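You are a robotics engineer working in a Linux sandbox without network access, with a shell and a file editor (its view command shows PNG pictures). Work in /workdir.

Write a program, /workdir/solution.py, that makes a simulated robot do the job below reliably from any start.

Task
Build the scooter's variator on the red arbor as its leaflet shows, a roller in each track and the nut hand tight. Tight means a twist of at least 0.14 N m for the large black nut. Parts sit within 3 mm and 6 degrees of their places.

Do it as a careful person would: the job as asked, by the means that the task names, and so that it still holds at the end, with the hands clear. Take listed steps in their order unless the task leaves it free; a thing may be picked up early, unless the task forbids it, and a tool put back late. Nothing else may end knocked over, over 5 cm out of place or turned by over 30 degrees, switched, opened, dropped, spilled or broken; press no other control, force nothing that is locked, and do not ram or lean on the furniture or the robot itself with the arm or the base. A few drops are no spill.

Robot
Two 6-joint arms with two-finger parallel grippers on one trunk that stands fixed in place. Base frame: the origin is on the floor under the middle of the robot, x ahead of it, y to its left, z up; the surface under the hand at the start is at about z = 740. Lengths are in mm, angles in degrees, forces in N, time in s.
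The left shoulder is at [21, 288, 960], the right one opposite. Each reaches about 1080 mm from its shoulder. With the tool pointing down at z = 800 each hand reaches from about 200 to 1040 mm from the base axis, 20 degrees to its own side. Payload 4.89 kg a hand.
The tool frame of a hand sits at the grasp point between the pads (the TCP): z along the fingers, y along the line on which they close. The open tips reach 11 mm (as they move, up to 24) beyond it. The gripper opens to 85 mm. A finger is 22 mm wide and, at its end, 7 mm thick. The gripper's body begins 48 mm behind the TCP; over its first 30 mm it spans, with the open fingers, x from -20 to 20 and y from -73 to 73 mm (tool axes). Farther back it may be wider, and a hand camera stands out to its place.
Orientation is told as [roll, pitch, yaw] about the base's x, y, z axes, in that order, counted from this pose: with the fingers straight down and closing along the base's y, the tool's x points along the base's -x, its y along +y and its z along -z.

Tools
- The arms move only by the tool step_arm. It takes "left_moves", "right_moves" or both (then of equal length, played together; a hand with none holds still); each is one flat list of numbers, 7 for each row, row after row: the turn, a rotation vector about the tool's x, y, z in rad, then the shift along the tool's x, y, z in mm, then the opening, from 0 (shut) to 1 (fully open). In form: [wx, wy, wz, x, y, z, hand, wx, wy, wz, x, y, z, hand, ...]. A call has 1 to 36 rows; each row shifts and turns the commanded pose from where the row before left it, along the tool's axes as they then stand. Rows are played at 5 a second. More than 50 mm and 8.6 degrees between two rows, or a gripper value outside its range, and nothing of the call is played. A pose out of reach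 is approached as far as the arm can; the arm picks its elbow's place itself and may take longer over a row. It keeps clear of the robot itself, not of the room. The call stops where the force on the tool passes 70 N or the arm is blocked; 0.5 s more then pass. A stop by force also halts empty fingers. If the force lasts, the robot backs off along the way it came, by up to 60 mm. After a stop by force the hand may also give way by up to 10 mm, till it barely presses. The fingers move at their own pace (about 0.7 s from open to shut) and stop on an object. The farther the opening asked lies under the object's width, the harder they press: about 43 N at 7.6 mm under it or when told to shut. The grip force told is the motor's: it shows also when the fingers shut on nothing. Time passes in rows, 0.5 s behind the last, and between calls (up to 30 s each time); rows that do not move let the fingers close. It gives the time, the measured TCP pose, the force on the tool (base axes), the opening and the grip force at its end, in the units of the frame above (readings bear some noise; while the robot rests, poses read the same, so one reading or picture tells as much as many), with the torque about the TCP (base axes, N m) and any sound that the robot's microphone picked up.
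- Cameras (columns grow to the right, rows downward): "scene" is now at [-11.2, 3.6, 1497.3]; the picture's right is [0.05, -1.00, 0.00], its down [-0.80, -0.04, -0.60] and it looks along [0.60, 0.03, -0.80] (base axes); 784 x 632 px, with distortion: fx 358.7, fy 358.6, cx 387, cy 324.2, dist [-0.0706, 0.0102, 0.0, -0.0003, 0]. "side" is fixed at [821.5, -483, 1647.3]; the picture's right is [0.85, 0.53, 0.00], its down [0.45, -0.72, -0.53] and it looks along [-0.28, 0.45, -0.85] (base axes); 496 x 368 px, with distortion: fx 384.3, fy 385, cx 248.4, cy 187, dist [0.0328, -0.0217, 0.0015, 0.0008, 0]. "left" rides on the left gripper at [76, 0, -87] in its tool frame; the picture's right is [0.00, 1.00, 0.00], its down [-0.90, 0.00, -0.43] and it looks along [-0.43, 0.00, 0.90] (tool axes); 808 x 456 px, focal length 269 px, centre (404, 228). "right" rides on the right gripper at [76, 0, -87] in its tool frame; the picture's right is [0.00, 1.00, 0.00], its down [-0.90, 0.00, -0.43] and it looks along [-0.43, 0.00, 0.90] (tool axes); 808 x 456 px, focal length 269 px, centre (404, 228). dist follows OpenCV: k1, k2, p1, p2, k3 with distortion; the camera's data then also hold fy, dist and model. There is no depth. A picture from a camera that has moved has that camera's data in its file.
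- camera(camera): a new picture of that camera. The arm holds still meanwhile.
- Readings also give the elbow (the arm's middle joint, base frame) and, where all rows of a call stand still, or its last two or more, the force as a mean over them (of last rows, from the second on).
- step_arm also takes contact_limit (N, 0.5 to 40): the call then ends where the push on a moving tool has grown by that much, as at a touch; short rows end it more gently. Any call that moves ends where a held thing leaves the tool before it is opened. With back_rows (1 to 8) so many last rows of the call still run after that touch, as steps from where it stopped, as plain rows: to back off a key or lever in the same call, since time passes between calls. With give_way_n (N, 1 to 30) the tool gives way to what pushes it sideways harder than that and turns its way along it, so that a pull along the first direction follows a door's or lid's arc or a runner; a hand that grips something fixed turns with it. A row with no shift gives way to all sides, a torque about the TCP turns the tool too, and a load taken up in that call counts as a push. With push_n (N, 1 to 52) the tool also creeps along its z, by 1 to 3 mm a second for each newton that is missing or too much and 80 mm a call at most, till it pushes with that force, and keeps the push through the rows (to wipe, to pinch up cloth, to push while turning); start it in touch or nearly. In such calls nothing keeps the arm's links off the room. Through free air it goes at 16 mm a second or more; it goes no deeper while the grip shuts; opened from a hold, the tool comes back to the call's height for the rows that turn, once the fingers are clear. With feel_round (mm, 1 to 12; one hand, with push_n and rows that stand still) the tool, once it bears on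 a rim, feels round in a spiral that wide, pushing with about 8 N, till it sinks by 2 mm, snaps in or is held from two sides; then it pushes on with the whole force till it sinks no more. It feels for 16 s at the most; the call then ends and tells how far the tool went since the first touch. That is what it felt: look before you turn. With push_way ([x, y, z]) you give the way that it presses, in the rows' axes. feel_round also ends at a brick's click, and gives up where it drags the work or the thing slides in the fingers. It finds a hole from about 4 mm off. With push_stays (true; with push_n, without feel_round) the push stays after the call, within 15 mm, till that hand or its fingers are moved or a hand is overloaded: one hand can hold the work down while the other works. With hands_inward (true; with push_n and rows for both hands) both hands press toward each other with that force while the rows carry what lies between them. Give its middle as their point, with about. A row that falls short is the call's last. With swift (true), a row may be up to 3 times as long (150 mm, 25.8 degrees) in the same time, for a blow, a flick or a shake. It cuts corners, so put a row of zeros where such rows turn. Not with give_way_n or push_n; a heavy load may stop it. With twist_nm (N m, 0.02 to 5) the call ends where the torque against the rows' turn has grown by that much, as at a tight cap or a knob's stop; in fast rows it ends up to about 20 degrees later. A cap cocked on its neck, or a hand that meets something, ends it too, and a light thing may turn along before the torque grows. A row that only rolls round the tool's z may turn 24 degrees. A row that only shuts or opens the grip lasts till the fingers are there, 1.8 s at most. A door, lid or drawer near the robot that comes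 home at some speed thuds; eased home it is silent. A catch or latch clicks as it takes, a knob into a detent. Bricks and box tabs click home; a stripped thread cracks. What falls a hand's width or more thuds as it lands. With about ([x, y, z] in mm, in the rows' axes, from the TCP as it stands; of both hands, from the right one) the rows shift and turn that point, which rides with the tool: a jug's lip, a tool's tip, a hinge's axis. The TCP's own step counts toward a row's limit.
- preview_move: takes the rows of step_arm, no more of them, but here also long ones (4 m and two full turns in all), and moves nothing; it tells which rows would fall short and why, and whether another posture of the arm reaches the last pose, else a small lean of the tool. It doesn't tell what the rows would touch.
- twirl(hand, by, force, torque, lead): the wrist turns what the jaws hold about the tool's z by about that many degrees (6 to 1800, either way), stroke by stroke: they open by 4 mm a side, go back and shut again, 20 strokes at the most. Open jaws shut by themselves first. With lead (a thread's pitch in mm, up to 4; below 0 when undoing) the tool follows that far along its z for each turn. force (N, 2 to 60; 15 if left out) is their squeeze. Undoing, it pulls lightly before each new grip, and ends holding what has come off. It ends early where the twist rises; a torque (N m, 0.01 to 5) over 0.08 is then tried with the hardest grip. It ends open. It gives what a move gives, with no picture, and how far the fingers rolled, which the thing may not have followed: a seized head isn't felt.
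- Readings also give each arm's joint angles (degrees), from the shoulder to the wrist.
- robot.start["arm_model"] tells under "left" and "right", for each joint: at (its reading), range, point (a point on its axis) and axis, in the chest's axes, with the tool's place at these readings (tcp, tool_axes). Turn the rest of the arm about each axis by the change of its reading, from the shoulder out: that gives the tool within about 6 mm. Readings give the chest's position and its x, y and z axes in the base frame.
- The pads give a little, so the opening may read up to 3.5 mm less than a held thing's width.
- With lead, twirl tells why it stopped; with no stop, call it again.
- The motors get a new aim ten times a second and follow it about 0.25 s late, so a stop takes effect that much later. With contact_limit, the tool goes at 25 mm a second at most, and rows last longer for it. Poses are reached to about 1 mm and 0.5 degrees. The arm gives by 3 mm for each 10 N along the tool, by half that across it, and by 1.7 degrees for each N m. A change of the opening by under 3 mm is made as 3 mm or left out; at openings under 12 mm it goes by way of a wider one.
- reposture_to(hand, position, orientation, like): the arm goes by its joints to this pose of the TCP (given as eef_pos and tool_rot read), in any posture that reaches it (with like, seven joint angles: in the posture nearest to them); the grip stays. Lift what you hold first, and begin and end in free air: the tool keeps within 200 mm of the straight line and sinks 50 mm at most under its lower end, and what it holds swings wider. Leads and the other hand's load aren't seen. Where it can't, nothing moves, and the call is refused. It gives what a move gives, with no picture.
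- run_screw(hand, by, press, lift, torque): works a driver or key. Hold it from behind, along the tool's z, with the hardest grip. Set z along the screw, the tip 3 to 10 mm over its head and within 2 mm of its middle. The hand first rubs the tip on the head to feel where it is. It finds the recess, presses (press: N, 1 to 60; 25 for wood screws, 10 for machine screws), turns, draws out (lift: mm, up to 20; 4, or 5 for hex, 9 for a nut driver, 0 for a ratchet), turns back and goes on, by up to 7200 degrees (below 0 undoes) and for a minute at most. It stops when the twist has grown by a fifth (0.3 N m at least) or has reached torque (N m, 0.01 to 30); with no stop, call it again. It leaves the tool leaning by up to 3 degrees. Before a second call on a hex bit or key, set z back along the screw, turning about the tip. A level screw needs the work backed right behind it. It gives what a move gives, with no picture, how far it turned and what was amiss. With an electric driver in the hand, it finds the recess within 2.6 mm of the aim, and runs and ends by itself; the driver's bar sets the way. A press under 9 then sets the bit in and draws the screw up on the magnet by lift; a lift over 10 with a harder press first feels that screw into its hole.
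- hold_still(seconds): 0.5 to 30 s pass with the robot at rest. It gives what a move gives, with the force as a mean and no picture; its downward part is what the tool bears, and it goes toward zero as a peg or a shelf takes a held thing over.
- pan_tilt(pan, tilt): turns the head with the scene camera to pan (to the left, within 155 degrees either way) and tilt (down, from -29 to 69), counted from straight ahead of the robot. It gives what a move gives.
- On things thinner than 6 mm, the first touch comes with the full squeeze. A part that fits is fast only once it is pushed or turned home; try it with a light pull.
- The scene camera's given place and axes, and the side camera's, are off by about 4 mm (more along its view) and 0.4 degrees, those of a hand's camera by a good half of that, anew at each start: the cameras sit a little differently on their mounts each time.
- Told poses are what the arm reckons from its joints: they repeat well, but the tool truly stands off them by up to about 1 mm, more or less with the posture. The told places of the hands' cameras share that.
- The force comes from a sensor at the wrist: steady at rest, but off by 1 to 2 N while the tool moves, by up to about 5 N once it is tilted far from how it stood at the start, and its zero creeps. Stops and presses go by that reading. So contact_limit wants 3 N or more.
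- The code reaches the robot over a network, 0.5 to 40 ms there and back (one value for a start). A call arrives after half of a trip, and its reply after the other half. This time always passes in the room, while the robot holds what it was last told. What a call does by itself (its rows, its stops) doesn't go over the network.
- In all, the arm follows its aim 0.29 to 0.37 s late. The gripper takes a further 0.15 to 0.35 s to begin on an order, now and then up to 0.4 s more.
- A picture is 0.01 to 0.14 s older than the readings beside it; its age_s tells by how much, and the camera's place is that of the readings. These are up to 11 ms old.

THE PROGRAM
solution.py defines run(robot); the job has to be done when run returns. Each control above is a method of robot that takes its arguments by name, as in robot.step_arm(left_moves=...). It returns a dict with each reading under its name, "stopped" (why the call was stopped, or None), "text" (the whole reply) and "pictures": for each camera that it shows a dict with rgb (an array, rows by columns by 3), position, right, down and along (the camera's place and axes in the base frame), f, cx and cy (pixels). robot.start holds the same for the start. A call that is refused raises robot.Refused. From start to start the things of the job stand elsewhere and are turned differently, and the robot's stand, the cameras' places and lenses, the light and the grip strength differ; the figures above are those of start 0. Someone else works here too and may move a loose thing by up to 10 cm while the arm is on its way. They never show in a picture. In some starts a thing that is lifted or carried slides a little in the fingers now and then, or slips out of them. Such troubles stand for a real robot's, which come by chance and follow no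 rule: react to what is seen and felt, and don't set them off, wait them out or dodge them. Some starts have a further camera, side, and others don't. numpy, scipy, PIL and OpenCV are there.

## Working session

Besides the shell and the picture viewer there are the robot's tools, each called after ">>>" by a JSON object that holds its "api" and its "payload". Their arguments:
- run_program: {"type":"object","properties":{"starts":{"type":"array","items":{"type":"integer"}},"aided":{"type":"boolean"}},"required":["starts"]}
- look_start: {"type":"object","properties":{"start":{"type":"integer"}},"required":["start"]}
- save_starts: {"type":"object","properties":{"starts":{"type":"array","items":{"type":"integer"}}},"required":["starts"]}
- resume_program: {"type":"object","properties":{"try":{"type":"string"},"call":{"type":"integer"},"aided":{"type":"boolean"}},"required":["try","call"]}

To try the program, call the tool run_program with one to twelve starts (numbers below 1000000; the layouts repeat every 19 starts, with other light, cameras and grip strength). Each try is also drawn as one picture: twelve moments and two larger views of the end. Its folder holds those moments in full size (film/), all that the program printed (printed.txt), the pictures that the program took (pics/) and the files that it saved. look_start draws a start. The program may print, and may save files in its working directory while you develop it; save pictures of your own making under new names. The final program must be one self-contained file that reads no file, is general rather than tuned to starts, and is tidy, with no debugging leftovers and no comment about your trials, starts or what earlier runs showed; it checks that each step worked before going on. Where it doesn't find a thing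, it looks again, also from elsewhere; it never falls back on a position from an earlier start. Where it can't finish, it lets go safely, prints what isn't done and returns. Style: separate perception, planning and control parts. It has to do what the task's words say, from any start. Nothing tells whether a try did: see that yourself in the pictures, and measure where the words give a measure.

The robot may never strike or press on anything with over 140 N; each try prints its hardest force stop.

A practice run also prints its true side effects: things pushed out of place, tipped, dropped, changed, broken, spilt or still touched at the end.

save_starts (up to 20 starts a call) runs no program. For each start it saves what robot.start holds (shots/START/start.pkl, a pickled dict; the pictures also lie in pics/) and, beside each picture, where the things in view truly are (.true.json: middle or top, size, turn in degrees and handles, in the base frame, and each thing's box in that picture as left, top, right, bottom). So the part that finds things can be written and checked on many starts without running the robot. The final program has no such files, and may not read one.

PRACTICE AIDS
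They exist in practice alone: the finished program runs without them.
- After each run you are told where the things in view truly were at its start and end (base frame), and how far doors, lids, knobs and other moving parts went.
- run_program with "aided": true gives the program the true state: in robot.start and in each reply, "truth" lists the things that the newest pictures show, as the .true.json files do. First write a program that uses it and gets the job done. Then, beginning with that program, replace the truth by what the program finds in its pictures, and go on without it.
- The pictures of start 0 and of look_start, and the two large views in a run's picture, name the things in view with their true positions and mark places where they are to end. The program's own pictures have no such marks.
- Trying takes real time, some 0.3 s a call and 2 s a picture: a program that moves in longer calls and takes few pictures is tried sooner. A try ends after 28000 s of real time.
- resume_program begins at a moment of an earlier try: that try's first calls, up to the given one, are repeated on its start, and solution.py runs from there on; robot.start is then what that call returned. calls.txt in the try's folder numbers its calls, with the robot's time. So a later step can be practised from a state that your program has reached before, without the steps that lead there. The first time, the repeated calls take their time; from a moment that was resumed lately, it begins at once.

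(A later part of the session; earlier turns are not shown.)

```bash
cd /workdir && cat src/c_shapes.py
```

```text
# =============================================================================
# Perception: the shapes of the parts
# =============================================================================

@dataclass
class Piece:
    """A body: its sharp edges, its round walls (radius, foot, top) and a test for being inside."""
    edges: np.ndarray
    walls: list
    holds: object


def section(*polygons):
    """A test for lying within a plane figure; further polygons are holes in the first."""
    cell, low = 0.2, np.min(polygons[0], axis=0) - 1.0
    cells = [np.round((np.array(p) - low) / cell).astype(np.int32) for p in polygons]
    grid = np.zeros(cells[0].max(axis=0)[::-1] + 6, np.uint8)
    cv2.fillPoly(grid, cells, 1)
    grid = cv2.erode(grid, np.ones((3, 3), np.uint8)).astype(bool)

    def holds(a, b):
        return grid[np.clip((b - low[1]) / cell + 0.5, 0, grid.shape[0] - 1).astype(int),
                    np.clip((a - low[0]) / cell + 0.5, 0, grid.shape[1] - 1).astype(int)]
    return holds


def lathe(profile, rims=None, step=1.5):
    """A turned body from its profile of (radius, height); rims are the corners that show."""
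    inside = section(profile)
    walls = [(a[0], a[1], b[1]) for a, b in zip(profile, profile[1:]) if a[0] == b[0] and b[1] > a[1] + 4]
    edges = np.vstack([circle(r, z, step) for r, z in rims or profile])
    return Piece(edges, walls, lambda x, y, z: inside(np.hypot(x, y), z))


def prism(corners, foot, top, bore=None, upright_edges=True, step=1.5):
    corners = np.array(corners, float)
    edges = [loop(corners, z, step) for z in (foot, top)]
    if upright_edges:
        edges += [line([*c, foot], [*c, top], step) for c in corners]
    holes = []
    if bore:
        edges += [circle(bore, z, step) for z in (foot, top)]
        holes = [circle(bore, 0)[:, :2]]
    inside = section(corners, *holes)
    return Piece(np.vstack(edges), [], lambda x, y, z: inside(x, y) & (z > foot + 0.2) & (z < top - 0.2))


def unmarked(piece):
    """A body whose edges are too faint to go by."""
    return replace(piece, edges=piece.edges[:0])


def markings(edges, angles=(0,)):
    """Edges without a body, repeated round the axis."""
    return Piece(np.vstack([carried(np.vstack(edges), turn("z", a)) for a in angles]), [], None)


@dataclass(frozen=True)
class Rest:
    """A way to lie on a level surface: the axes, the middle's height and the period of the yaw."""
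    axes: np.ndarray
    height: float
    period: float


class Shape:
    """A kind of part.  Its pieces stand on z = 0; its own frame lies at half its height.

    The first of its rests is the one in which it is mounted.
    """

    def __init__(self, name, radius, height, period, *pieces, rests=None):
        self.name, self.radius, self.height = name, radius, height
        self.pieces = pieces
        self.edges = carried(np.vstack([p.edges for p in pieces]), np.eye(3), -UP * height / 2)
        self.rests = rests or [Rest(np.eye(3), height / 2, period)]

    def holds(self, points):
        x, y, z = np.moveaxis(points + UP * self.height / 2, -1, 0)
        return np.any([p.holds(x, y, z) for p in self.pieces if p.holds], axis=0)

    def hides(self, points, eye):
        """Which points this shape hides from an eye, all in its own frame."""
        rays = unit(eye - points)
        nearest = -(points * rays).sum(axis=1)
        span = np.hypot(self.radius, self.height / 2)
        begin = np.maximum(nearest - span, 0.6)
        steps = begin[:, None] + np.linspace(0, 1, 40) ** 1.5 * np.maximum(nearest + span - begin, 0)[:, None]
        return self.holds(points[:, None] + steps[..., None] * rays[:, None]).any(axis=1)

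    def outline_from(self, eye):
        """The edges and contours that an eye in the shape's frame sees."""
        lines = [self.edges]
        for radius, foot, top in (w for p in self.pieces for w in p.walls):
            if np.hypot(*eye[:2]) > 1.5 * radius:
                spread = np.degrees(np.arccos(radius / np.hypot(*eye[:2])))
                for side in (-1, 1):
                    at = radius * heading(bearing(eye) + side * spread) - UP * self.height / 2
                    lines.append(line(at + foot * UP, at + top * UP))
        outline = np.vstack(lines)
        end_on = np.abs((unit(eye - outline[:, :3]) * outline[:, 3:]).sum(axis=1)) > 0.95
        return outline[~end_on & ~self.hides(outline[:, :3], eye)]


def ring(name, radius, bore, height, **more):
    return Shape(name, radius, height, 0,
                 lathe([(bore, 0), (radius, 0), (radius, height), (bore, height)]), **more)


def round_about(radii_and_angles, angles):
    return np.array([r * heading(a + b)[:2] for a in angles for r, b in radii_and_angles])


def oblong(x, y):
    return np.array([(x, y), (-x, y), (-x, -y), (x, -y)], float)


def u_form(back, half_width):
    return [(-back, -half_width), (7, -half_width), (7, -2.2), (-0.4, -2.2),
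            (-0.4, 2.2), (7, 2.2), (7, half_width), (-back, half_width)]


RIBS = (0, 120, 240)
TRACKS = (30, 90, 150, 210, 270, 330)
PEGS = [(82.3, 75, 18.5), (82.3, -28.5, 18.5)]
NOTCH = [(50.7, -7.7), (38.4, -10.2), (38.4, 10.2), (50.7, 7.7)]

ARBOR = Shape(
    "arbor", 95, 142.3, 90,
    prism(oblong(66.7, 66.7), 0, 10, upright_edges=False, step=6),
    lathe([(0, 10), (18.5, 10), (18.5, 35.4), (7, 35.4), (7, 122), (6, 122), (6, 141.3), (5, 142.3), (0, 142.3)],
          rims=[(18.5, 35.4)], step=3),
    markings([circle(5, 142.3, 0.7)]),
    *[unmarked(prism(circle(6, 0)[:, :2] + bolt, 10, 14)) for bolt in oblong(57, 57)])
BOARD = Shape(
    "roller board", 166, 25, 360,
    prism(oblong(123.5, 109.5), 0, 10, upright_edges=False, step=6),
    *[unmarked(prism(oblong(1.5, 100) + [rail, 0], 9, 11.5)) for rail in (-104, -87, -54, -37)],
    *[unmarked(prism(circle(r, 0)[:, :2] + peg[:2], 9, top)) for peg in PEGS for r, top in ((10, peg[2]), (5.5, 25))])
FACE = Shape(
    "pulley face", 56, 33.6, 0,
    lathe([(7.4, 0), (50, 0), (50, 10), (56, 10), (56, 13), (15, 27), (15, 33.6), (7.4, 33.6)],
          rims=[(56, 13), (15, 33.6), (7.4, 33.6)], step=2.5))
CUP = Shape(
    "roller cup", 56, 40, 120,
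    lathe([(12.1, 0), (18, 0), (56, 11), (56, 29), (52.5, 29), (52.5, 15), (18, 7), (18, 26), (12.1, 26)],
          rims=[(56, 29), (52.5, 29), (18, 26), (12.1, 26)], step=4),
    markings([line([24, y, 18], [48, y, 23.2], 4) for y in (-9.9, -8.1, 8.1, 9.9)], TRACKS),
    markings([line([r, y, 26], [r, y, 39], 1.5) for r, y in ((43.6, 1.4), (43.6, -1.4), (50, 1.4), (50, -1.4))]
             + [line([43.8, y, 39.5], [49.8, y, 39.5], 1) for y in (-1.3, 1.3)], RIBS))
PLATE = Shape(
    "ramp plate", 51, 11.6, 120,
    prism(round_about(NOTCH + [(50.7, a) for a in np.linspace(7.7, 112.3, 24)[1:-1]], RIBS), 0, 2.5,
          upright_edges=False),
    lathe([(7.65, 2.5), (13, 2.5), (13, 11.6), (7.65, 11.6)], rims=[(13, 11.6), (7.65, 11.6)]))
GEAR = Shape(
    "starter gear", 28, 10, 360 / 22,
    prism(round_about([(24.6, -5.3), (27.9, -3.1), (27.9, 3.1), (24.6, 5.3)], np.arange(22) * 360 / 22),
          0, 10, bore=7.5, upright_edges=False))
SHIM = ring("copper shim", 15.3, 8.2, 2)
WASHER = ring("gold washer", 13.3, 6.8, 3)
SLEEVE = ring("drive sleeve", 11.8, 7.6, 30, rests=[Rest(np.eye(3), 15, 0), Rest(turn("x", 90), 11.8, 180)])
ROLLER = ring("roller", 9, 3, 14, rests=[Rest(turn("x", 90), 9, 180), Rest(np.eye(3), 7, 0)])
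NUT = Shape(
    "nut", 11, 12, 60, prism(round_about([(11, 0)], range(0, 360, 60)), 0, 12, bore=5.8),
    rests=[Rest(np.eye(3), 6, 60), Rest(turn("x", 90), 9.5, 180)])
SLIDE = Shape(
    "slide piece", 12, 17.5, 360, prism(u_form(7, 9.5), 7.8, 17.5), prism(u_form(4.3, 6.1), 1, 7.8),
    rests=[Rest(turn(axis, angle), height, 360) for axis, angle, height in (
        ("x", 0, 8.75), ("x", 180, 8.75), ("x", 90, 9.5), ("x", -90, 9.5), ("y", 90, 7), ("y", -90, 7))])


@dataclass(eq=False)
class Thing:
    """A shape at a place (its middle).

    support is the share of its outline that the pictures bear out; evidence weighs
    that by the outline's length, so that different shapes can be compared.
    """
    shape: Shape
    place: np.ndarray
    axes: np.ndarray = field(default_factory=lambda: np.eye(3))
    support: float = 0.0
    evidence: float = 0.0

    @property
    def yaw(self):
        return bearing(self.axes[:, 0]) if abs(self.axes[2, 0]) < 0.7 else bearing(self.axes[:, 1]) - 90

    @property
    def lean(self):
        """How far its axis stands off the attitude in which it is mounted."""
        upward = self.axes[2, 2] if self.shape in (SLIDE, FACE, CUP, PLATE) else abs(self.axes[2, 2])
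        return abs(np.degrees(np.arccos(np.clip(upward, -1, 1)) - np.arccos(self.shape.rests[0].axes[2, 2])))

    @cached_property
    def edges(self):
        return self.shape.edges[:, :3] @ self.axes.T + self.place

    @property
    def foot(self):
        """The height of its lowest point."""
        return min(self.edges[:, 2].min(), self.point(0, 0, 0)[2])

    @cached_property
    def relief(self):
        """A map of the height of its top, zero beside it."""
        relief = np.zeros(MAP_SIZE, np.float32)
        near = np.linalg.norm(MAP - self.place[:2], axis=-1) < self.shape.radius + 10
        places, tops = MAP[near], relief[near]
        for z in np.arange(self.place[2] + self.shape.height / 2 + 10, self.foot, -0.5):
            inside = self.shape.holds(self.local(np.column_stack([places, np.full(len(places), z)])))
            tops[inside] = np.maximum(tops[inside], z + 0.4)
        relief[near] = tops
        np.maximum.at(relief, cells(self.edges), self.edges[:, 2])
        return relief

    def local(self, points):
        return (points - self.place) @ self.axes

    def point(self, x, y, z):
        """A point of the thing, its height counted from the thing's foot."""
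        return self.place + self.axes @ [x, y, z - self.shape.height / 2]

    def seen_from(self, pose):
        """The thing in the frame of a tool at this pose."""
        axes = tool_axes(pose)
        return replace(self, place=(self.place - pose[:3]) @ axes, axes=axes.T @ self.axes)

    def carried_to(self, pose):
        """A thing given in the tool frame, with the tool at this pose."""
        axes = tool_axes(pose)
        return replace(self, place=pose[:3] + axes @ self.place, axes=axes @ self.axes)

    def outline(self, view, covers=()):
        """What a view sees of the thing, in the thing's frame."""
        own = self.shape.outline_from(self.local(view.place))
        points = own[:, :3] @ self.axes.T + self.place
        seen = view.shows(view.pixels(points), points)
        for other in covers:
            seen &= ~other.shape.hides(other.local(points), other.local(view.place))
        return own[seen]

    def moved(self, by, frame=np.eye(3)):
        """The thing shifted and turned about its middle by a vector of six, in a frame's axes."""
        spin = Rotation.from_rotvec(frame @ by[3:], degrees=True).as_matrix()
        return replace(self, place=self.place + frame @ by[:3], axes=spin @ self.axes)


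def rated(thing, views, covers=()):
    """The thing with the share of its outline that the views bear out."""
    values = np.concatenate([edge_support(v, carried(thing.outline(v, covers), thing.axes, thing.place))
                             for v in views])
    return replace(thing, support=float(values.sum() / max(len(values), 25)), evidence=float((values - 0.33).sum()))


def refined(thing, views, spread, frame=np.eye(3), covers=(), reaches=(3, 2, 1.5, 1.5)):
    """Fits a thing to the views; spread is how far it may shift and turn, in a frame's axes."""
    def placed(outline):
        def at(q):
            now = thing.moved(q, frame)
            return carried(outline, now.axes, now.place)
        return at

    def tracks(p):
        return [(v, placed(thing.moved(p, frame).outline(v, covers))) for v in views]

    best = fit_outlines(tracks, np.zeros(6), np.maximum(spread, 1e-3), reaches)
    return rated(thing.moved(best, frame), views, covers)


def best_shift(thing, views, shifts, covers=()):
    """The thing at that one of the shifts where its outline meets the most edges."""
    total, count = np.zeros(len(shifts)), 0
    for view in views:
        outline = carried(thing.outline(view, covers), thing.axes, thing.place)
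        outline = outline[::max(1, len(outline) // 70)]
        if len(outline):
            channels = slope_channels(in_picture(view, outline)[1])
            spots = np.clip(view.pixels(outline[:, :3] + shifts[:, None]), 0, view.size - 1).round().astype(int)
            total += view.broad_slopes[channels, spots[..., 1], spots[..., 0]].sum(axis=1)
            count += len(outline)
    return replace(thing, place=thing.place + shifts[total.argmax()], support=total.max() / max(count, 25))


def shift_grid(radius, step, heights=(0,)):
    ticks = np.arange(-np.ceil(radius / step), np.ceil(radius / step) + 1) * step
    return np.array([(x, y, z) for x, y, z in product(ticks, ticks, heights) if np.hypot(x, y) <= radius + step / 2])


def sought(thing, views, shifts, turns, spread, frame=np.eye(3), covers=()):
    """The best fit among shifts and turns (rotation vectors) of a thing, in a frame's axes."""
    tries = [best_shift(thing.moved(np.array([0, 0, 0, *t]), frame), views, shifts @ frame.T, covers) for t in turns]
    return refined(max(tries, key=lambda t: t.support), views, spread, frame, covers, reaches=(2, 1.5, 1.5))


def spins(span, axis=UP, step=1.5):
    return np.arange(-int(span / step), int(span / step) + 1)[:, None] * step * np.array(axis)


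def hue_of(thing, views):
    """How much bluer than the table the top of a thing is."""
    points = np.column_stack([MAP[thing.relief > 0], thing.relief[thing.relief > 0]])
    hues = []
    for view in views:
        pixels = view.pixels(points)
        red, _, blue = np.log(view.colours(pixels[:, None])[:, 0] + 8).T
        hues += list((blue - red - view.wood_hue)[view.shows(pixels, points)])
    return float(np.median(hues)) if hues else 0.0


def best_of(fits, least_support):
    return max((t for t in fits if t.support > least_support), key=lambda t: t.evidence, default=None)


def located(shape, views, near, level, radius, rests=None, covers=(), keep=4):
    """The best fit of a shape that rests on a level, within a radius of a place."""
    step = 1.6 / max(v.scale(np.array([near[0], near[1], level])) for v in views)
    shifts = shift_grid(radius, step)
    guesses = []
    for rest in rests or shape.rests:
        count = max(1, round(rest.period / min(12, np.degrees(2 * step / shape.radius))))
        tries = [best_shift(Thing(shape, np.array([near[0], near[1], level + rest.height]),
                                  turn("z", k * rest.period / count) @ rest.axes), views, shifts, covers)
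                 for k in range(count)]
        guesses += [t for k, t in enumerate(tries)
                    if t.support >= max(tries[k - 1].support, tries[(k + 1) % count].support)]
    guesses.sort(key=lambda t: -t.support)
    fits = [refined(t, views, [2, 2, 0.7, 0.3, 0.3, 6], covers=covers) for t in guesses[:keep]]
    return max(fits, key=lambda t: t.evidence)


# =============================================================================
# Perception: how a hand camera sits on its mount
# =============================================================================

def pad_outline(view):
    """The contours of the finger pads, in the base frame."""
    inner, outer, tip = view.width / 2 + 0.17, view.width / 2 + 6.5, tip_reach(view.width)
    lines = []
    for s in (-1, 1):
        lines += [line([11, s * (inner + 1), tip - 3], [11, s * (outer - 1), tip - 3], 0.5),
                  line([11, s * outer, tip - 5], [11, s * outer, tip - 13]),
                  line([6, s * inner, tip + 0.7], [-6, s * inner, tip + 0.7]),
                  line([-11, s * inner, tip - 6], [-11, s * inner, tip - 34], 2)]
    return carried(np.vstack(lines), tool_axes(view.pose), view.pose[:3])


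def mount_tracks(views, arbor=None):
    """Tracks for fit_outlines: six parameters of the mount, then six of the arbor."""
    def placed(view, outline, on_arbor):
        def at(q):
            view.remount(q[:6])
            return carried(outline, arbor.moved(q[6:]).axes, arbor.place + q[6:9]) if on_arbor else outline
        return at

    def tracks(p):
        for view in views:
            view.remount(p[:6])
        return ([(v, placed(v, pad_outline(v), False)) for v in views]
                + [(v, placed(v, arbor.moved(p[6:]).outline(v), True)) for v in views if arbor])
    return tracks


def mount_from_pads(views):
    """A first correction of a hand camera, from where its own open fingers show."""
    ticks = np.arange(-9, 9.1, 0.75)
    shifts = np.array(list(product(ticks, ticks, np.arange(-10, 10.1, 1.0))))
    total = np.zeros(len(shifts))
    for view in views:
        view.remount(np.zeros(6))
        outline = pad_outline(view)
        pixels = view.pixels(outline[:, :3] - (shifts @ view.axes.T)[:, None])
        spots = np.clip(pixels, 0, view.size - 1).round().astype(int)
        total += view.broad_slopes[slope_channels(in_picture(view, outline)[1]), spots[..., 1], spots[..., 0]].sum(axis=1)
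    start = [*shifts[total.argmax()], 0, 0, 0]
    mount = fit_outlines(mount_tracks(views), start, [3, 3, 3, 0.03, 0.03, 0.03], (3, 2, 1.5))
    for view in views:
        view.remount(mount)
    return mount


def mount_and_arbor(views, mount, arbor):
    """Fits the camera's mount and the arbor together, to views from several sides."""
    best = fit_outlines(mount_tracks(views, arbor), [*mount, 0, 0, 0, 0, 0, 0],
                        [1, 1, 1, 0.3, 0.3, 0.3, 3, 3, 2, 0.3, 0.3, 3], (3, 2, 1.5, 1.5))
    for view in views:
        view.remount(best[:6])
    arbor = rated(arbor.moved(best[6:]), views)
    tip = arbor.point(0, 0, ARBOR.height)
    return best[:6], replace(arbor, place=tip - UP * ARBOR.height / 2, axes=turn("z", wrap(arbor.yaw, 90)))
```

```bash
cd /workdir && cat src/d_survey.py
```

```text
# =============================================================================
# Perception: the table from high above
# =============================================================================

HUES = {ROLLER: (1.1, -0.48), SHIM: (-0.2, 0.1), WASHER: (0.05, -0.1),
        SLIDE: (0.33, -0.13), SLEEVE: (0.33, -0.13), NUT: (0.33, -0.13)}


def tint_of(view):
    """How much bluer, redder and lighter than the table top each pixel is; notes the table's hue."""
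    red, green, blue = np.moveaxis(np.log(cv2.GaussianBlur(view.rgb, (0, 0), 0.7) + 8), -1, 0)
    tint = np.dstack([blue - red, red - green, green])
    near = (view.from_above(~view.hidden, TABLE) > 0.99) & (np.linalg.norm(MAP - view.place[:2], axis=-1) < 350)
    seen = view.from_above(tint, TABLE)[near]
    wood = np.percentile(seen, 25, axis=0)
    for _ in range(3):
        wood = np.median(seen[np.abs(seen[:, 0] - wood[0]) < 0.1], axis=0)
    view.wood_hue = float(wood[0])
    return (tint - wood).astype(np.float32)


def peaks(values, least, spacing):
    """The places of a map's local maxima, highest first."""
    tops = (values >= widened(values, spacing)) & (values > least)
    found = []
    for place in MAP[tops][np.argsort(-values[tops])]:
        if all(apart(place, other) > spacing for other in found):
            found.append(place)
    return found


def footprint(things):
    return np.any([thing.relief > 0 for thing in things], axis=0)


def tall_bodies(thing):
    """Cylinders round the parts of a thing that hide the table behind them."""
    if thing.shape is ARBOR:
        cylinders = [(22, 10, 38), (12, 10, 147)]
    elif thing.shape in (FACE, CUP):
        cylinders = [(60, 0, thing.shape.height - 6)]
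    else:
        cylinders = []
    return [np.vstack([circle(r, z, 8)[:, :3] for z in heights]) + thing.point(0, 0, 0) for r, *heights in cylinders]


@dataclass(eq=False)
class Spot:
    """A place that stands out in the survey: its hue, and how clearly it is a thing of its own."""
    place: np.ndarray
    hue: np.ndarray
    merit: float

    def hue_gap(self, shape):
        return float(np.linalg.norm(self.hue - HUES[shape]))


class Survey:
    """What pictures from high above tell: where the table is bare, and where things lie."""

    def __init__(self, views):
        self.views = views
        self.tints = [tint_of(view) for view in views]
        self.bare = np.zeros(MAP_SIZE, bool)
        for view, tint in zip(views, self.tints):
            wood = (np.abs(tint) < [0.17, 0.12, 1.2]).all(axis=2) & ~view.hidden
            wood = cv2.morphologyEx(wood.astype(np.uint8), cv2.MORPH_OPEN, np.ones((13, 13), np.uint8))
            self.bare |= view.from_above(wood, TABLE + 5) > 0.99
        patches, _ = ndimage.label(self.bare)
        self.bare = patches == np.bincount(patches[self.bare]).argmax()
        outline = cv2.convexHull(np.argwhere(self.bare)[:, ::-1].astype(np.int32))
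        self.table = cv2.fillConvexPoly(np.zeros(MAP_SIZE, np.uint8), outline, 1).astype(bool)
        self.bulk = cv2.GaussianBlur(depth_within(self.table & ~self.bare), (0, 0), 1.5)
        self.tint = self.mosaic()

    def mosaic(self, bodies=()):
        """The tints on the map, each cell from the nearest view in which no body hides it."""
        total, weights = 0.0, 1e-30
        for view, tint in zip(self.views, self.tints):
            seen = view.from_above(~(view.hidden | view.shadow(bodies)), TABLE + 10) > 0.99
            weight = seen * (1 + (np.linalg.norm(MAP - view.place[:2], axis=-1) / 380) ** 2) ** -14
            total = total + weight[..., None] * view.from_above(tint, TABLE + 10)
            weights = weights + weight
        return (total / weights[..., None]).astype(np.float32)

    def views_of(self, place, count=4):
        point = np.array([place[0], place[1], TABLE])
        return sorted((v for v in self.views if v.shows(v.pixels(point))), key=lambda v: apart(v.place, place))[:count]

    def arbor(self):
        """The arbor, known by its red square, or None."""
        red = cv2.morphologyEx((self.tint[..., 1] > 0.22).astype(np.uint8), cv2.MORPH_CLOSE, np.ones((9, 9), np.uint8))
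        fits = []
        for border in cv2.findContours(red, cv2.RETR_EXTERNAL, cv2.CHAIN_APPROX_SIMPLE)[0]:
            middle, sides, _ = cv2.minAreaRect(border)
            if 110 < CELL * min(sides) and CELL * max(sides) < 170:
                place = MAP_CORNER + CELL * np.array(middle[::-1])
                fits.append(located(ARBOR, self.views_of(place), place, TABLE, 14))
        return best_of(fits, 0.3)

    def board(self, arbor):
        """The roller board, which lies square to the arbor round the blue rollers, or None."""
        blue = cv2.GaussianBlur(self.tint[..., 0], (0, 0), 1.5) * (self.bulk < 15) * self.table
        rollers = peaks(blue, 0.7, 12)
        if not rollers:
            return None
        place = np.median(rollers, axis=0) + 70 * heading(wrap(arbor.yaw, 90))[:2]
        rests = [Rest(turn("z", wrap(arbor.yaw, 90) - 10), BOARD.height / 2, 20)]
        return best_of([located(BOARD, self.views_of(place), place, TABLE, 80, rests)], 0.25)

    def large_parts(self, shapes, known):
        """Those of the large shapes that lie on the table, apart from the known things."""
        fits = []
        for place in peaks(self.bulk, 14, 30):
            size = self.bulk[cells(place)]
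            if all(apart(place, thing.place) > 30 for thing in known):
                fits.append(best_of([located(shape, self.views_of(place), place, TABLE, 16, keep=2)
                                     for shape in shapes if 0.45 < size / shape.radius < 1.3], 0.28))
        found = [best_of([t for t in fits if t and t.shape is shape], 0) for shape in shapes]
        return [thing for thing in found if thing]

    def clutter(self, known):
        """A height map of what else stands on the table, such as the leaflets."""
        explained = depth_within(~footprint(known)) < 10
        depth = depth_within(self.table & ~self.bare & ~explained)
        return (depth > 3) * (TABLE + np.minimum(4 * depth, 270))

    def small_spots(self, known):
        """The spots where something small stands out from what it lies on."""
        flats = [thing for thing in known if thing.shape in (ARBOR, BOARD, PLATE, GEAR) and thing.foot < TABLE + 20]
        tint = self.mosaic([body for thing in known for body in tall_bodies(thing)])
        contrast, ground = tint.copy(), np.zeros(MAP_SIZE, np.float32)
        for thing in flats:
            contrast[thing.relief > 0] -= np.median(tint[thing.relief > 0], axis=0)
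            ground = np.maximum(ground, thing.relief)
        contrast = np.clip(contrast * [80, 130, 40] + 128, 0, 255).astype(np.uint8)
        oddness = np.linalg.norm(contrast - cv2.medianBlur(contrast, 25).astype(np.float32), axis=-1) / 8
        clutter = self.clutter(known)
        bulky = depth_within(clutter < TABLE + 100) < 30
        even = ((widened(ground, 4) + widened(-ground, 4) < 3) & (depth_within(self.table) > 10) & ~bulky)
        even = even.astype(np.float32)
        oddness = (cv2.GaussianBlur(np.minimum(oddness, 4) * even, (0, 0), 2.5)
                   / np.maximum(cv2.GaussianBlur(even, (0, 0), 2.5), 0.7))
        hue = cv2.GaussianBlur(tint, (0, 0), 2)[..., :2]
        crowding = cv2.GaussianBlur((clutter > 0).astype(np.float32), (0, 0), 12)
        return [Spot(place, hue[cells(place)], oddness[cells(place)] - 4 * crowding[cells(place)])
                for place in peaks(oddness, 1.0, 10)
                if all(apart(place, thing.place) > 14 for thing in known if thing.shape is not BOARD)]


# =============================================================================
# Perception: a close look at a part
# =============================================================================

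def has_its_hue(thing, views):
    low, high = {ROLLER: (0.65, 9), SHIM: (-9, 0.2), WASHER: (-9, 0.4)}.get(thing.shape, (0.0, 0.8))
    return low < hue_of(thing, views) < high


def recognised(shapes, views, near, levels, covers, radius=12):
    """The one of the shapes that lies near a place on one of the levels, or None."""
    fits = [located(shape, views, near, level, radius, covers=covers) for shape, level in product(shapes, levels)]
    thing = best_of([t for t in fits if has_its_hue(t, views)], 0.25)
    if thing is None:
        return None
    leaning = refined(thing, views, [2, 2, 3, 8, 8, 6], covers=covers, reaches=(4, 3, 2, 1.5, 1.5))
    return best_of([leaning if leaning.support > thing.support + 0.06 else thing], 0.46)


def in_fingers(thing, view):
    """Where a thing has come to be between the fingers that have just closed on it."""
    frame = tool_axes(view.pose)
    thing = thing.moved(np.array([0, -thing.seen_from(view.pose).place[1], 0, 0, 0, 0]), frame)
    span = 0 if thing.shape.rests[0].period == 0 and thing.lean < 45 else 16
    return sought(thing, [view], np.outer(np.arange(-1.5, 1.6, 0.5), frame[:, 0]), spins(span), [0.8, 0.8, 0.15, 0.3, 0.3, 3])


def still_in_fingers(thing, view):
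    """Where a carried thing is now: as it was, unless the picture clearly shows that it has slid."""
    frame = tool_axes(view.pose)
    steady = refined(thing, [view], [0.3, 0.3, 0.3, 0.2, 0.2, 1], frame, reaches=(1.5, 1.5))
    sinks = np.outer(np.arange(-9, 1.1, 0.5), frame[2])
    shifts = (sinks[:, None] + np.outer(np.arange(-2, 2.1, 0.5), [1, 0, 0])).reshape(-1, 3)
    slid = sought(thing, [view], shifts, spins(24, [0, 1, 0], 3), [1, 0.5, 1.5, 0.5, 4, 1], frame)
    return slid if slid.support > steady.support + 0.1 else steady


def read_stack(stack, shape, views, side):
    """Notes which seats of a kind of part are taken; gives the parts that are on the stack but astray."""
    arbor = stack.arbors[side]
    if shape in (ROLLER, SLIDE):
        carrier = CUP if shape is ROLLER else PLATE
        stack.parts[carrier] = [sought(stack.parts[carrier][0], views, shift_grid(2.5, 0.5), spins(20),
                                       [0.7, 0.7, 0.3, 0.2, 0.2, 3], covers=[arbor, *stack.parts[shape]])]
    stack.parts[shape], astray = [], []
    for seat in stack.seats(shape, side):
        if shape in (ROLLER, SLIDE):
            covers = [arbor, *stack.parts[PLATE]]
            thing = sought(seat, views, shift_grid(3, 0.6), spins(0), [1.5, 1.5, 1.5, 3, 3, 3], covers=covers)
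        else:
            heights = np.arange(-2, ARBOR.height - LEAFLET[shape].foot + 2, 0.7)
            turns = spins(shape.rests[0].period / 2, step=2)
            thing = sought(seat, views, shift_grid(1.2, 0.6, heights), turns, [1, 1, 1, 2, 2, 3], covers=[arbor])
        if thing.support > 0.4 and has_its_hue(thing, views):
            seated = abs(thing.place[2] - seat.place[2]) < 2.5 and thing.lean < 6
            (stack.parts[shape] if seated else astray).append(thing)
    return astray
```

```bash
cd /workdir && cat src/e_plan.py src/f_hand.py
```

```text
# =============================================================================
# Planning: the leaflet, and how each part is held and put in
# =============================================================================

def spiral(*radii):
    return [(*(r * heading(a))[:2], 0) for r in radii for a in (0, 180, 90, 270, 45, 225, 135, 315)]


ANY_YAW = tuple(range(0, 360, 10))
BY_SIXTHS = tuple(range(0, 360, 60))
SIDEWAYS = [(x, y * s, 0) for x, y in ((0, 1.3), (0, 2.6), (1.5, 0), (0, 4), (0, 6)) for s in (1, -1) if y or s > 0] \
    + [(-1.5, 0, 0)]
NOTCH_SEARCH = spiral(1.2) + [(0, 0, a) for a in (5, -5, 10, -10)] + spiral(2.4)


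@dataclass(frozen=True)
class Step:
    """One picture of the leaflet."""
    count: int            # how many of the part go on
    foot: float           # the height of its seat over the table
    tips: float           # how far over its foot the finger tips hold it
    width: float          # its width there
    yaws: tuple           # the hand's yaws against the part's that give this hold
    enough: float         # how far short of its depth it may be let go
    nudges: list          # where to try when it catches: along tool x, tool y and in yaw
    drop: float = 0.0     # how far over its seat it is let go
    squeeze: float = 8.0
    leeway: float = 1.0   # how much higher the tips may hold it


LEAFLET = {
    FACE: Step(1, 36.0, 28.0, 29.5, ANY_YAW, 12, spiral(1.2, 2.4)),
    SHIM: Step(1, 70.0, -2.0, 30.6, ANY_YAW, 12, spiral(1.2, 2.4), drop=3, squeeze=4, leeway=2.8),
    SLEEVE: Step(1, 72.0, 12.0, 22.6, ANY_YAW, 12, spiral(1.2, 2.4), leeway=4),
    CUP: Step(1, 71.4, 23.2, 35.6, BY_SIXTHS, 8, spiral(1.2, 2.4)),
    ROLLER: Step(6, 82.0, 9.5, 14.0, (0, 180), 1.6, SIDEWAYS, drop=3),
    PLATE: Step(1, 101.2, 4.5, 26.3, ANY_YAW, 2.5, NOTCH_SEARCH),
    SLIDE: Step(3, 96.2, 9.5, 19.0, (0, 180), 2.5, SIDEWAYS),
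    GEAR: Step(1, 112.6, 2.5, 55.5, ANY_YAW, 6, spiral(1.2, 2.4)),
    WASHER: Step(1, 122.6, 0.3, 26.6, ANY_YAW, 8, spiral(1.2, 2.4), squeeze=4),
    NUT: Step(1, 125.7, 3.0, 19.0, BY_SIXTHS, 4, spiral(1.0, 2.0), drop=8.6, leeway=2),
}
LARGE = (FACE, CUP, PLATE, GEAR)
THREAD_PITCH, HAND_TIGHT = 1.75, 0.28


class Stack:
    """The arbor, as each hand has measured it, and the parts that are on it."""

    def __init__(self, arbors):
        self.arbors = arbors
        self.parts = {shape: [] for shape in LEAFLET}

    @property
    def arbor(self):
        return self.arbors["left"]

    @property
    def things(self):
        return [self.arbor, *(thing for things in self.parts.values() for thing in things)]

    def seats(self, shape, side):
        """All places of a kind of part, taken or not."""
        base, rest = self.arbors[side].point(0, 0, 0), shape.rests[0]
        z = base[2] + LEAFLET[shape].foot + rest.height
        if shape in (ROLLER, SLIDE):
            carrier, radius, angles = (CUP, 30.5, TRACKS) if shape is ROLLER else (PLATE, 43.1, RIBS)
            carrier = self.parts[carrier][0]
            return [Thing(shape, np.array([*(carrier.place + radius * heading(carrier.yaw + a))[:2], z]),
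                          turn("z", carrier.yaw + a) @ rest.axes) for a in angles]
        yaw = self.parts[CUP][0].yaw if shape is PLATE else self.arbor.yaw + 180
        return [Thing(shape, np.array([*base[:2], z]), turn("z", yaw))]

    def free_seats(self, shape, side):
        return [seat for seat in self.seats(shape, side)
                if all(apart(seat.place, thing.place) > 10 for thing in self.parts[shape])]


# =============================================================================
# Planning: reach and clearance
# =============================================================================

class Arm:
    """Where an arm's wrist lies for poses of its tool, and how well it reaches them."""

    def __init__(self, start, side):
        model, chest = start["arm_model"][side], np.array(start["chest axes"])
        points = np.array([*model["point"], model["tcp"]]) @ chest + start["chest position"]
        axes = np.array(model["axis"]) @ chest
        wrist = points[6] + axes[6] * ((points[5] - points[6]) @ axes[6])
        self.side, self.outward = side, 1 if side == "left" else -1
        self.pivot = points[0]
        self.span = sum(np.linalg.norm(np.cross(points[b] - points[a], axes[1])) for a, b in ((1, 3), (3, 4)))
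        self.offset = (wrist - self.pivot) @ axes[1]
        self.link = abs((wrist - points[4]) @ axes[5])
        self.hand = np.linalg.norm(wrist - points[7])

    def posture(self, poses):
        """For each pose: the three joints of the wrist, the arm's bearing and the hand's twist against it."""
        axes = tool_axes(poses)
        wrist = poses[:, :3] - self.hand * axes[..., 2]
        away = (wrist - self.pivot)[:, :2]
        facing = bearing(away) - np.degrees(np.arcsin(np.clip(self.offset / np.linalg.norm(away, axis=1), -1, 1)))
        across = heading(facing + 90)
        ahead = unit(np.cross(axes[..., 2], across))
        twist = np.degrees(np.arctan2(-(axes[..., 0] * np.cross(ahead, axes[..., 2])).sum(axis=1),
                                      -(axes[..., 0] * ahead).sum(axis=1)))
        bend = wrist - self.link * ahead
        return np.stack([wrist, bend, bend - self.offset * across], axis=1), facing, twist

    def unwound(self, poses):
        """The poses, each with that count of its yaw which the wrist can turn to."""
        poses = np.array(poses, float)
        _, facing, twist = self.posture(poses)
        poses[:, 3] = facing + twist + wrap(poses[:, 3] - facing - twist)
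        return poses

    def strain(self, poses):
        """A cost for each pose, endless if it is out of reach or too far on the other arm's side."""
        joints, _, twist = self.posture(poses)
        stretch = np.linalg.norm(joints[:, 2] - self.pivot, axis=1)
        crossing = np.maximum(-self.outward * poses[:, 1], -self.outward * joints[:, 0, 1])
        within = (np.abs(twist) < 164) & (stretch > 200) & (stretch < self.span - 12) & (crossing < 270)
        return np.where(within, (twist / 130) ** 2 + np.maximum(crossing, 0) / 150, np.inf)


@lru_cache
def hand_points(*widths):
    """Points on the finger pads, and on the rest of the hand with its camera, in the tool frame."""
    def filled(box, step):
        return box_corners(*(np.linspace(a, b, int(abs(b - a) / step) + 2) for a, b in box))

    boxes = [gripper_boxes(width) for width in widths]
    pads = [filled(box, 7) for b in boxes for box in (b[0], b[3])]
    rest = [filled(box, 16) for b in boxes for box in (b[1], b[2], b[4], b[5])]
    rest += [filled(((22, 97), (-15, 15), (-115, -83)), 16), filled(((-22, 22), (-45, 45), (-100, -48)), 22)]
    rest += [circle(38, z, 14)[:, :3] for z in (-100, -135, -170, -205)]
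    return np.vstack(pads), np.vstack(rest)


class Terrain:
    """Height maps of the table: one of the known things, and one with all else that may stand there."""

    def __init__(self, things, clutter):
        self.known = np.max([np.full(MAP_SIZE, TABLE, np.float32), *(thing.relief for thing in things)], axis=0)
        self.all = np.maximum(self.known, clutter).astype(np.float32)
        self.maps = {}

    def lack(self, poses, points, margin, wary):
        """How far each pose must rise for its points (in the base frame) to keep a margin to the sides."""
        if (margin, wary) not in self.maps:
            self.maps[margin, wary] = widened(self.all if wary else self.known, margin)
        if points.ndim == 2:
            points = poses[:, None, :3] + points @ np.swapaxes(tool_axes(poses), 1, 2)
        return (self.maps[margin, wary][cells(points)] - points[..., 2]).max(axis=1)

    def wrist_lack(self, arm, poses, wary):
        return self.lack(poses, arm.posture(poses)[0] - 62 * UP, 56, wary)

    def headroom_lack(self, arm, poses, width, load=None):
        """How far each pose must rise to pass well clear of everything, with its load."""
        points = np.vstack([*hand_points(round(width)), *([] if load is None else [load.edges[::3]])])
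        lack = np.maximum(self.lack(poses, points, 12, True) + 14, self.wrist_lack(arm, poses, True))
        return np.minimum(lack, TABLE + 300 - poses[:, 2])

    def crowding(self, arm, poses, opening, width):
        """A cost for gripping at each pose, endless if the hand would touch a known thing."""
        pads, rest = hand_points(round(opening), round(width))
        touches = ((self.lack(poses, pads, 2, False) > 0) | (self.lack(poses, rest, 4, False) > -2)
                   | (self.wrist_lack(arm, poses, False) > 0))
        cost = (1.5 * (self.lack(poses, pads, 4, False) > 0) + 0.7 * (self.lack(poses, pads, 8, False) > 0)
                + 1.0 * (self.lack(poses, rest, 12, False) > 0))
        for lack in (self.lack(poses, pads, 4, True), self.lack(poses, rest, 8, True), self.wrist_lack(arm, poses, True)):
            cost = cost + np.maximum(lack, 0) / 12
        return np.where(touches, np.inf, cost)

    def levels(self, place):
        """The heights on which something near a place may rest."""
        heights = np.sort(self.known[np.linalg.norm(MAP - place[:2], axis=-1) < 9])
        groups = np.split(heights, np.flatnonzero(np.diff(heights) > 1.8) + 1)
        return [float(np.median(g)) for g in groups if len(g) > 0.15 * len(heights)]

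    def in_sight(self, eyes, point, from_distance):
        """Whether each eye sees a point, leaving aside what is close to that point."""
        rays = unit(eyes - point)
        samples = point + rays[:, None] * np.arange(from_distance, 130, 3.0)[:, None]
        return (self.known[cells(samples)] < samples[..., 2]).all(axis=1)


def straight(start, goal, step):
    """The poses of a straight move, one for each row."""
    way = goal - start
    count = int(max(1, np.ceil(np.linalg.norm(way[:3]) / step), np.ceil(np.abs(way[3:]).sum() / 8)))
    return [start + way * (k + 1) / count for k in range(count)]


def route(arm, terrain, start, goal, width, load):
    """A way that rises, passes over whatever lies between, and comes down on the goal."""
    step = 42 if load is None else 30
    fine = np.array([start, *straight(start, goal, 8)])
    lack = terrain.headroom_lack(arm, fine, width, load)
    if apart(start, goal) > 30:
        lack = np.maximum(lack, TABLE + 80 - fine[:, 2])
    needed = fine[:, 2] + np.maximum(lack, 0)
    along = np.linspace(0, max(apart(start, goal), 1), len(fine))
    fine[:, 2] = (needed - 0.8 * np.maximum(np.abs(along[:, None] - along) - step, 0)).max(axis=1)
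    way = [start]
    for k, pose in enumerate(fine):
        if k in (0, len(fine) - 1) or len(straight(way[-1], fine[k + 1], step)) > 1:
            way += straight(way[-1], pose, step)
    return way[1:] + straight(way[-1], goal, step)


def viewpoints(arm, terrain, point, now, count=2):
    """Poses from which the hand camera sees a point closely, from different sides."""
    poses = arm.unwound([make_pose(point + 58 * UP, yaw) for yaw in range(0, 360, 15)])
    rise = np.maximum(terrain.headroom_lack(arm, poses, 85), 0)
    poses[:, 2] += rise
    eyes = poses[:, :3] + tool_axes(poses) @ [76, 0, -87]
    cost = rise / 25 + 0.5 * arm.strain(poses) + 6 * ~terrain.in_sight(eyes, point, 14)
    chosen = []
    for _ in range(count):
        best = np.argmin(cost + np.abs(poses[:, 3] - (chosen[-1] if chosen else now)[3]) / 300)
        if np.isfinite(cost[best]):
            chosen.append(poses[best])
            cost = cost + 8 * (np.abs(wrap(poses[:, 3] - poses[best, 3])) < 88)
    return chosen


# =============================================================================
# Planning: grasps
# =============================================================================

@dataclass
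class Grasp:
    """A way to take a thing; flip is the turn that it gets if it is only put elsewhere."""
    thing: Thing
    side: str
    pose: np.ndarray
    width: float
    opening: float
    squeeze: float
    cost: float
    flip: float = 0.0


def with_tips_at(point, width, yaw, pitch=0.0):
    pose = make_pose(point, yaw, pitch)
    return shifted(pose, -tool_axes(pose)[:, 2] * tip_reach(width))


def poses_for(arm, hold, seat, period):
    """The poses that bring a held thing to a seat, turned by any multiple of a period (0: anyhow)."""
    turns = Rotation.from_euler("z", np.arange(0, 360, max(period, 10))[:, None], degrees=True).as_matrix()
    axes = turns @ seat.axes @ hold.axes.T
    angles = Rotation.from_matrix(axes @ TOOL_DOWN).as_euler("ZYX", degrees=True)
    return arm.unwound(np.hstack([seat.place - axes @ hold.place, angles]))


def seat_pose(arm, hold, seats):
    """The easiest pose that brings a held part to one of the seats, and that seat; or None."""
    period = 0 if hold.shape in (GEAR, NUT) else hold.shape.rests[0].period
    options = [(cost, pose, seat) for seat in seats for poses in [poses_for(arm, hold, seat, period)]
               for cost, pose in zip(arm.strain(poses), poses) if np.isfinite(cost)]
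    return min(options, key=lambda o: o[0])[1:] if options else None


def mounting_grasps(thing, arms, terrain):
    """The grasps from straight above with which a part can go on the arbor, best first."""
    step, grasps = LEAFLET[thing.shape], []
    if thing.lean > 7:
        return grasps
    tips = thing.place + UP * (step.tips - thing.shape.rests[0].height)
    for arm, (slack, cost) in product(arms, ((10 if thing.shape is CUP else 14, 0), (8, 1.2))):
        poses = arm.unwound([with_tips_at(tips, step.width, thing.yaw + yaw) for yaw in step.yaws])
        pads = hand_points(round(step.width + slack), round(step.width))[0]
        rise = np.clip(terrain.lack(poses, pads, 2, False) + 0.3, 0, step.leeway)
        poses[:, 2] += rise
        costs = cost + rise + arm.strain(poses) + terrain.crowding(arm, poses, step.width + slack, step.width)
        grasps += [Grasp(thing, arm.side, pose, step.width, step.width + slack, step.squeeze, c)
                   for pose, c in zip(poses, costs) if np.isfinite(c)]
    return sorted(grasps, key=lambda g: g.cost)


def flipped(thing, yaw, flip):
    return thing.moved(np.array([0, 0, 0, 0, flip, 0]), turn("z", yaw))


def moving_grasps(thing, arms, terrain):
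    """The grasps with which a small part can be put elsewhere, and on the way set upright; best first."""
    grasps = []
    round_about_upright = thing.shape.rests[0].period != 360 and abs(thing.axes[2, 2]) > 0.9
    yaws = BY_SIXTHS if thing.shape is NUT and round_about_upright else \
        range(0, 360, 20) if round_about_upright else (0, 90, 180, 270)
    for yaw in thing.yaw + np.array(yaws):
        width = float(np.ptp(thing.edges @ heading(yaw + 90)))
        options = [(pitch, 0, abs(pitch) / 25 + (12 if thing.lean > 45 else 0)) for pitch in (0, -20, 20, -35, 35, 50)]
        if thing.lean > 45:
            options += [(pitch, flip, 0 if flipped(thing, yaw, flip).lean < 30 else 6)
                        for pitch, flip in ((-35, 90), (55, -90)) if flipped(thing, yaw, flip).lean < thing.lean - 45]
        holds = [(pitch, flip, cost + (3 - deep) / 2 + abs(aside) / 2 + 0.1 * abs(aside - 1), deep, aside)
                 for (pitch, flip, cost), deep, aside in product(options, (3, 1, -1), (0, -2, 2, -5, 5))]
        poses = np.array([with_tips_at(thing.place + tool_axes(make_pose(thing.place, yaw, pitch)) @ [aside, 0, deep],
                                       width, yaw, pitch) for pitch, _, _, deep, aside in holds])
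        fit = [sets_down(thing, pose, flip, width) for pose, (_, flip, *_) in zip(poses, holds)]
        for arm, (slack, more) in product(arms, ((14, 0), (8, 1.2))):
            poses = arm.unwound(poses)
            costs = more + arm.strain(poses) + terrain.crowding(arm, shifted_down(poses), width + slack, width)
            grasps += [Grasp(thing, arm.side, pose, width, width + slack, 8.0, c + hold[2], hold[1])
                       for pose, c, hold, ok in zip(poses, costs, holds, fit) if ok and np.isfinite(c)]
    return sorted(grasps, key=lambda g: g.cost)


def shifted_down(poses, by=0.8):
    return poses - [0, 0, by, 0, 0, 0]


def sets_down(thing, pose, flip, width):
    """Whether the thing, once flipped, reaches lower than the fingers that hold it."""
    after = make_pose(pose[:3], pose[3], pose[4] + flip)
    pads = hand_points(round(width))[0] @ tool_axes(after)[2] + after[2]
    return pads.min() > thing.seen_from(pose).carried_to(after).foot + 0.8


def table_pose(arm, terrain, places, hold, attitude, width):
    """The easiest pose that sets a held thing on the table at one of the places, in a given attitude."""
    options = []
    for rank, place in enumerate(places):
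        seat = replace(attitude, place=np.array([*place, TABLE + attitude.place[2] - attitude.foot]))
        poses = poses_for(arm, hold, seat, 0)
        costs = 0.3 * rank + arm.strain(poses) + terrain.crowding(arm, shifted_down(poses, -4), width + 14, width)
        options += [(cost, pose) for cost, pose in zip(costs, poses) if np.isfinite(cost)]
    return min(options, key=lambda o: o[0])[1] if options else None


def free_places(survey, things, near):
    """Places on the bare table with room round them, away from the arbor; the best first."""
    room = depth_within(survey.bare & ~footprint(things))
    arbor = next(thing for thing in things if thing.shape is ARBOR)
    fair = (np.linalg.norm(MAP - arbor.place[:2], axis=-1) > 150) & (MAP[..., 0] < 850) & (np.abs(MAP[..., 1]) < 480)
    merit = 200 + np.minimum(room, 75) - np.linalg.norm(MAP - near[:2], axis=-1) / 8
    merit = (merit * (fair & (room > 35))).astype(np.float32)
    places = []
    while len(places) < 8 and merit.max() > 0:
        places.append(MAP[np.unravel_index(merit.argmax(), MAP_SIZE)])
        merit[np.linalg.norm(MAP - places[-1], axis=-1) < 70] = 0
    return places


# =============================================================================
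# Control: one hand
# =============================================================================

class Setback(Exception):
    """Something did not go as planned; a fresh look and another try may mend it."""


class GiveUp(Exception):
    """The job cannot be finished."""


class Hand:
    """Moves one hand, keeps track of its commanded pose and of what it holds."""

    def __init__(self, robot, side):
        self.robot, self.side, self.reply = robot, side, robot.start
        self.arm = Arm(robot.start, side)
        self.aim = np.zeros(6)
        self.aim = self.pose
        self.opening = self.width
        self.mount, self.wood_hue = np.zeros(6), 0.0
        self.hold, self.held_width = None, 0.0

    @property
    def width(self):
        return self.reply[self.side + "_grip_width"]

    @property
    def pose(self):
        roll, pitch, yaw = self.reply[self.side + "_tool_rot"]
        return make_pose(self.reply[self.side + "_eef_pos"], self.aim[3] + wrap(yaw - self.aim[3]), pitch, roll)

    @property
    def held(self):
        return self.hold.carried_to(self.pose)

    def follow(self, way, **options):
        """Plays the poses of a way.  Tells whether a touch, if one was asked for, ended it."""
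        for first in range(0, len(way), 36):
            leg = [self.aim, *way[first:first + 36]]
            rows = []
            for a, b in zip(leg, leg[1:]):
                axes = tool_axes(a)
                rows += [*Rotation.from_matrix(axes.T @ tool_axes(b)).as_rotvec(), *((b - a)[:3] @ axes),
                         min(self.opening / 85, 1.0)]
            self.reply = self.robot.step_arm(**{self.side + "_moves": [float(v) for v in rows]}, **options)
            stop = self.reply["stopped"]
            touched = bool(stop) and "as much as was asked" in stop
            self.aim = leg[-1]
            if touched:
                self.aim = at_height(self.aim, self.pose[2])
            elif stop:
                self.aim = self.pose
            miss, play = self.pose - self.aim, np.array([0.9, 0.9, 0.9, 0.45, 0.45, 0.45])
            if not options:
                self.aim = self.aim + miss - np.clip(miss, -play, play)
            if self.hold and ("left the tool" in (stop or "") or self.width < self.held_width - 2.8):
                lost, self.hold = self.hold.shape.name, None
                raise Setback(f"the {lost} slipped from the fingers")
            if touched:
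                return True
            if stop or np.abs(miss).max() > 8:
                raise Setback(f"the {self.side} arm did not get there")
        return False

    def move(self, goal, step=30):
        self.follow(straight(self.aim, goal, step))

    def rise(self, by):
        self.move(shifted(self.aim, by * UP), 15)

    def line_up(self, goal):
        """Moves to a pose and takes out what the finger tips then stand off to the side."""
        self.move(goal)
        for _ in range(2):
            miss = (self.pose[:3] - goal[:3] + 22 * (tool_axes(self.pose) - tool_axes(goal))[:, 2]) * [1, 1, 0]
            if np.abs(miss).max() < 0.55:
                return
            self.aim = shifted(goal, miss)
            self.move(goal)

    def feel_down(self, z, step=3.0, limit=4.5):
        """Sinks to a height or till it touches; tells by how much it fell short."""
        if self.aim[2] > z:
            self.follow(straight(self.aim, at_height(self.aim, z), step), contact_limit=limit)
        return self.pose[2] - z

    def set_fingers(self, opening):
        self.opening = max(opening, 0.0)
        self.follow([self.aim] * 3)

    def let_go(self, slack):
        self.hold = None
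        self.set_fingers(self.held_width + slack)

    def look(self):
        self.follow([self.aim])
        picture = self.robot.camera(camera=self.side)["pictures"][self.side]
        return View(picture, self.pose, self.width, self.mount, self.wood_hue)

    def twirl(self, by, **options):
        """Turns what lies between the fingers; tells whether the twist asked for was reached."""
        self.hold = None
        self.reply = self.robot.twirl(hand=self.side, by=by, **options)
        self.aim, self.opening = self.arm.unwound([self.pose])[0], self.width
        return "torque asked for" in (self.reply["stopped"] or "")
```

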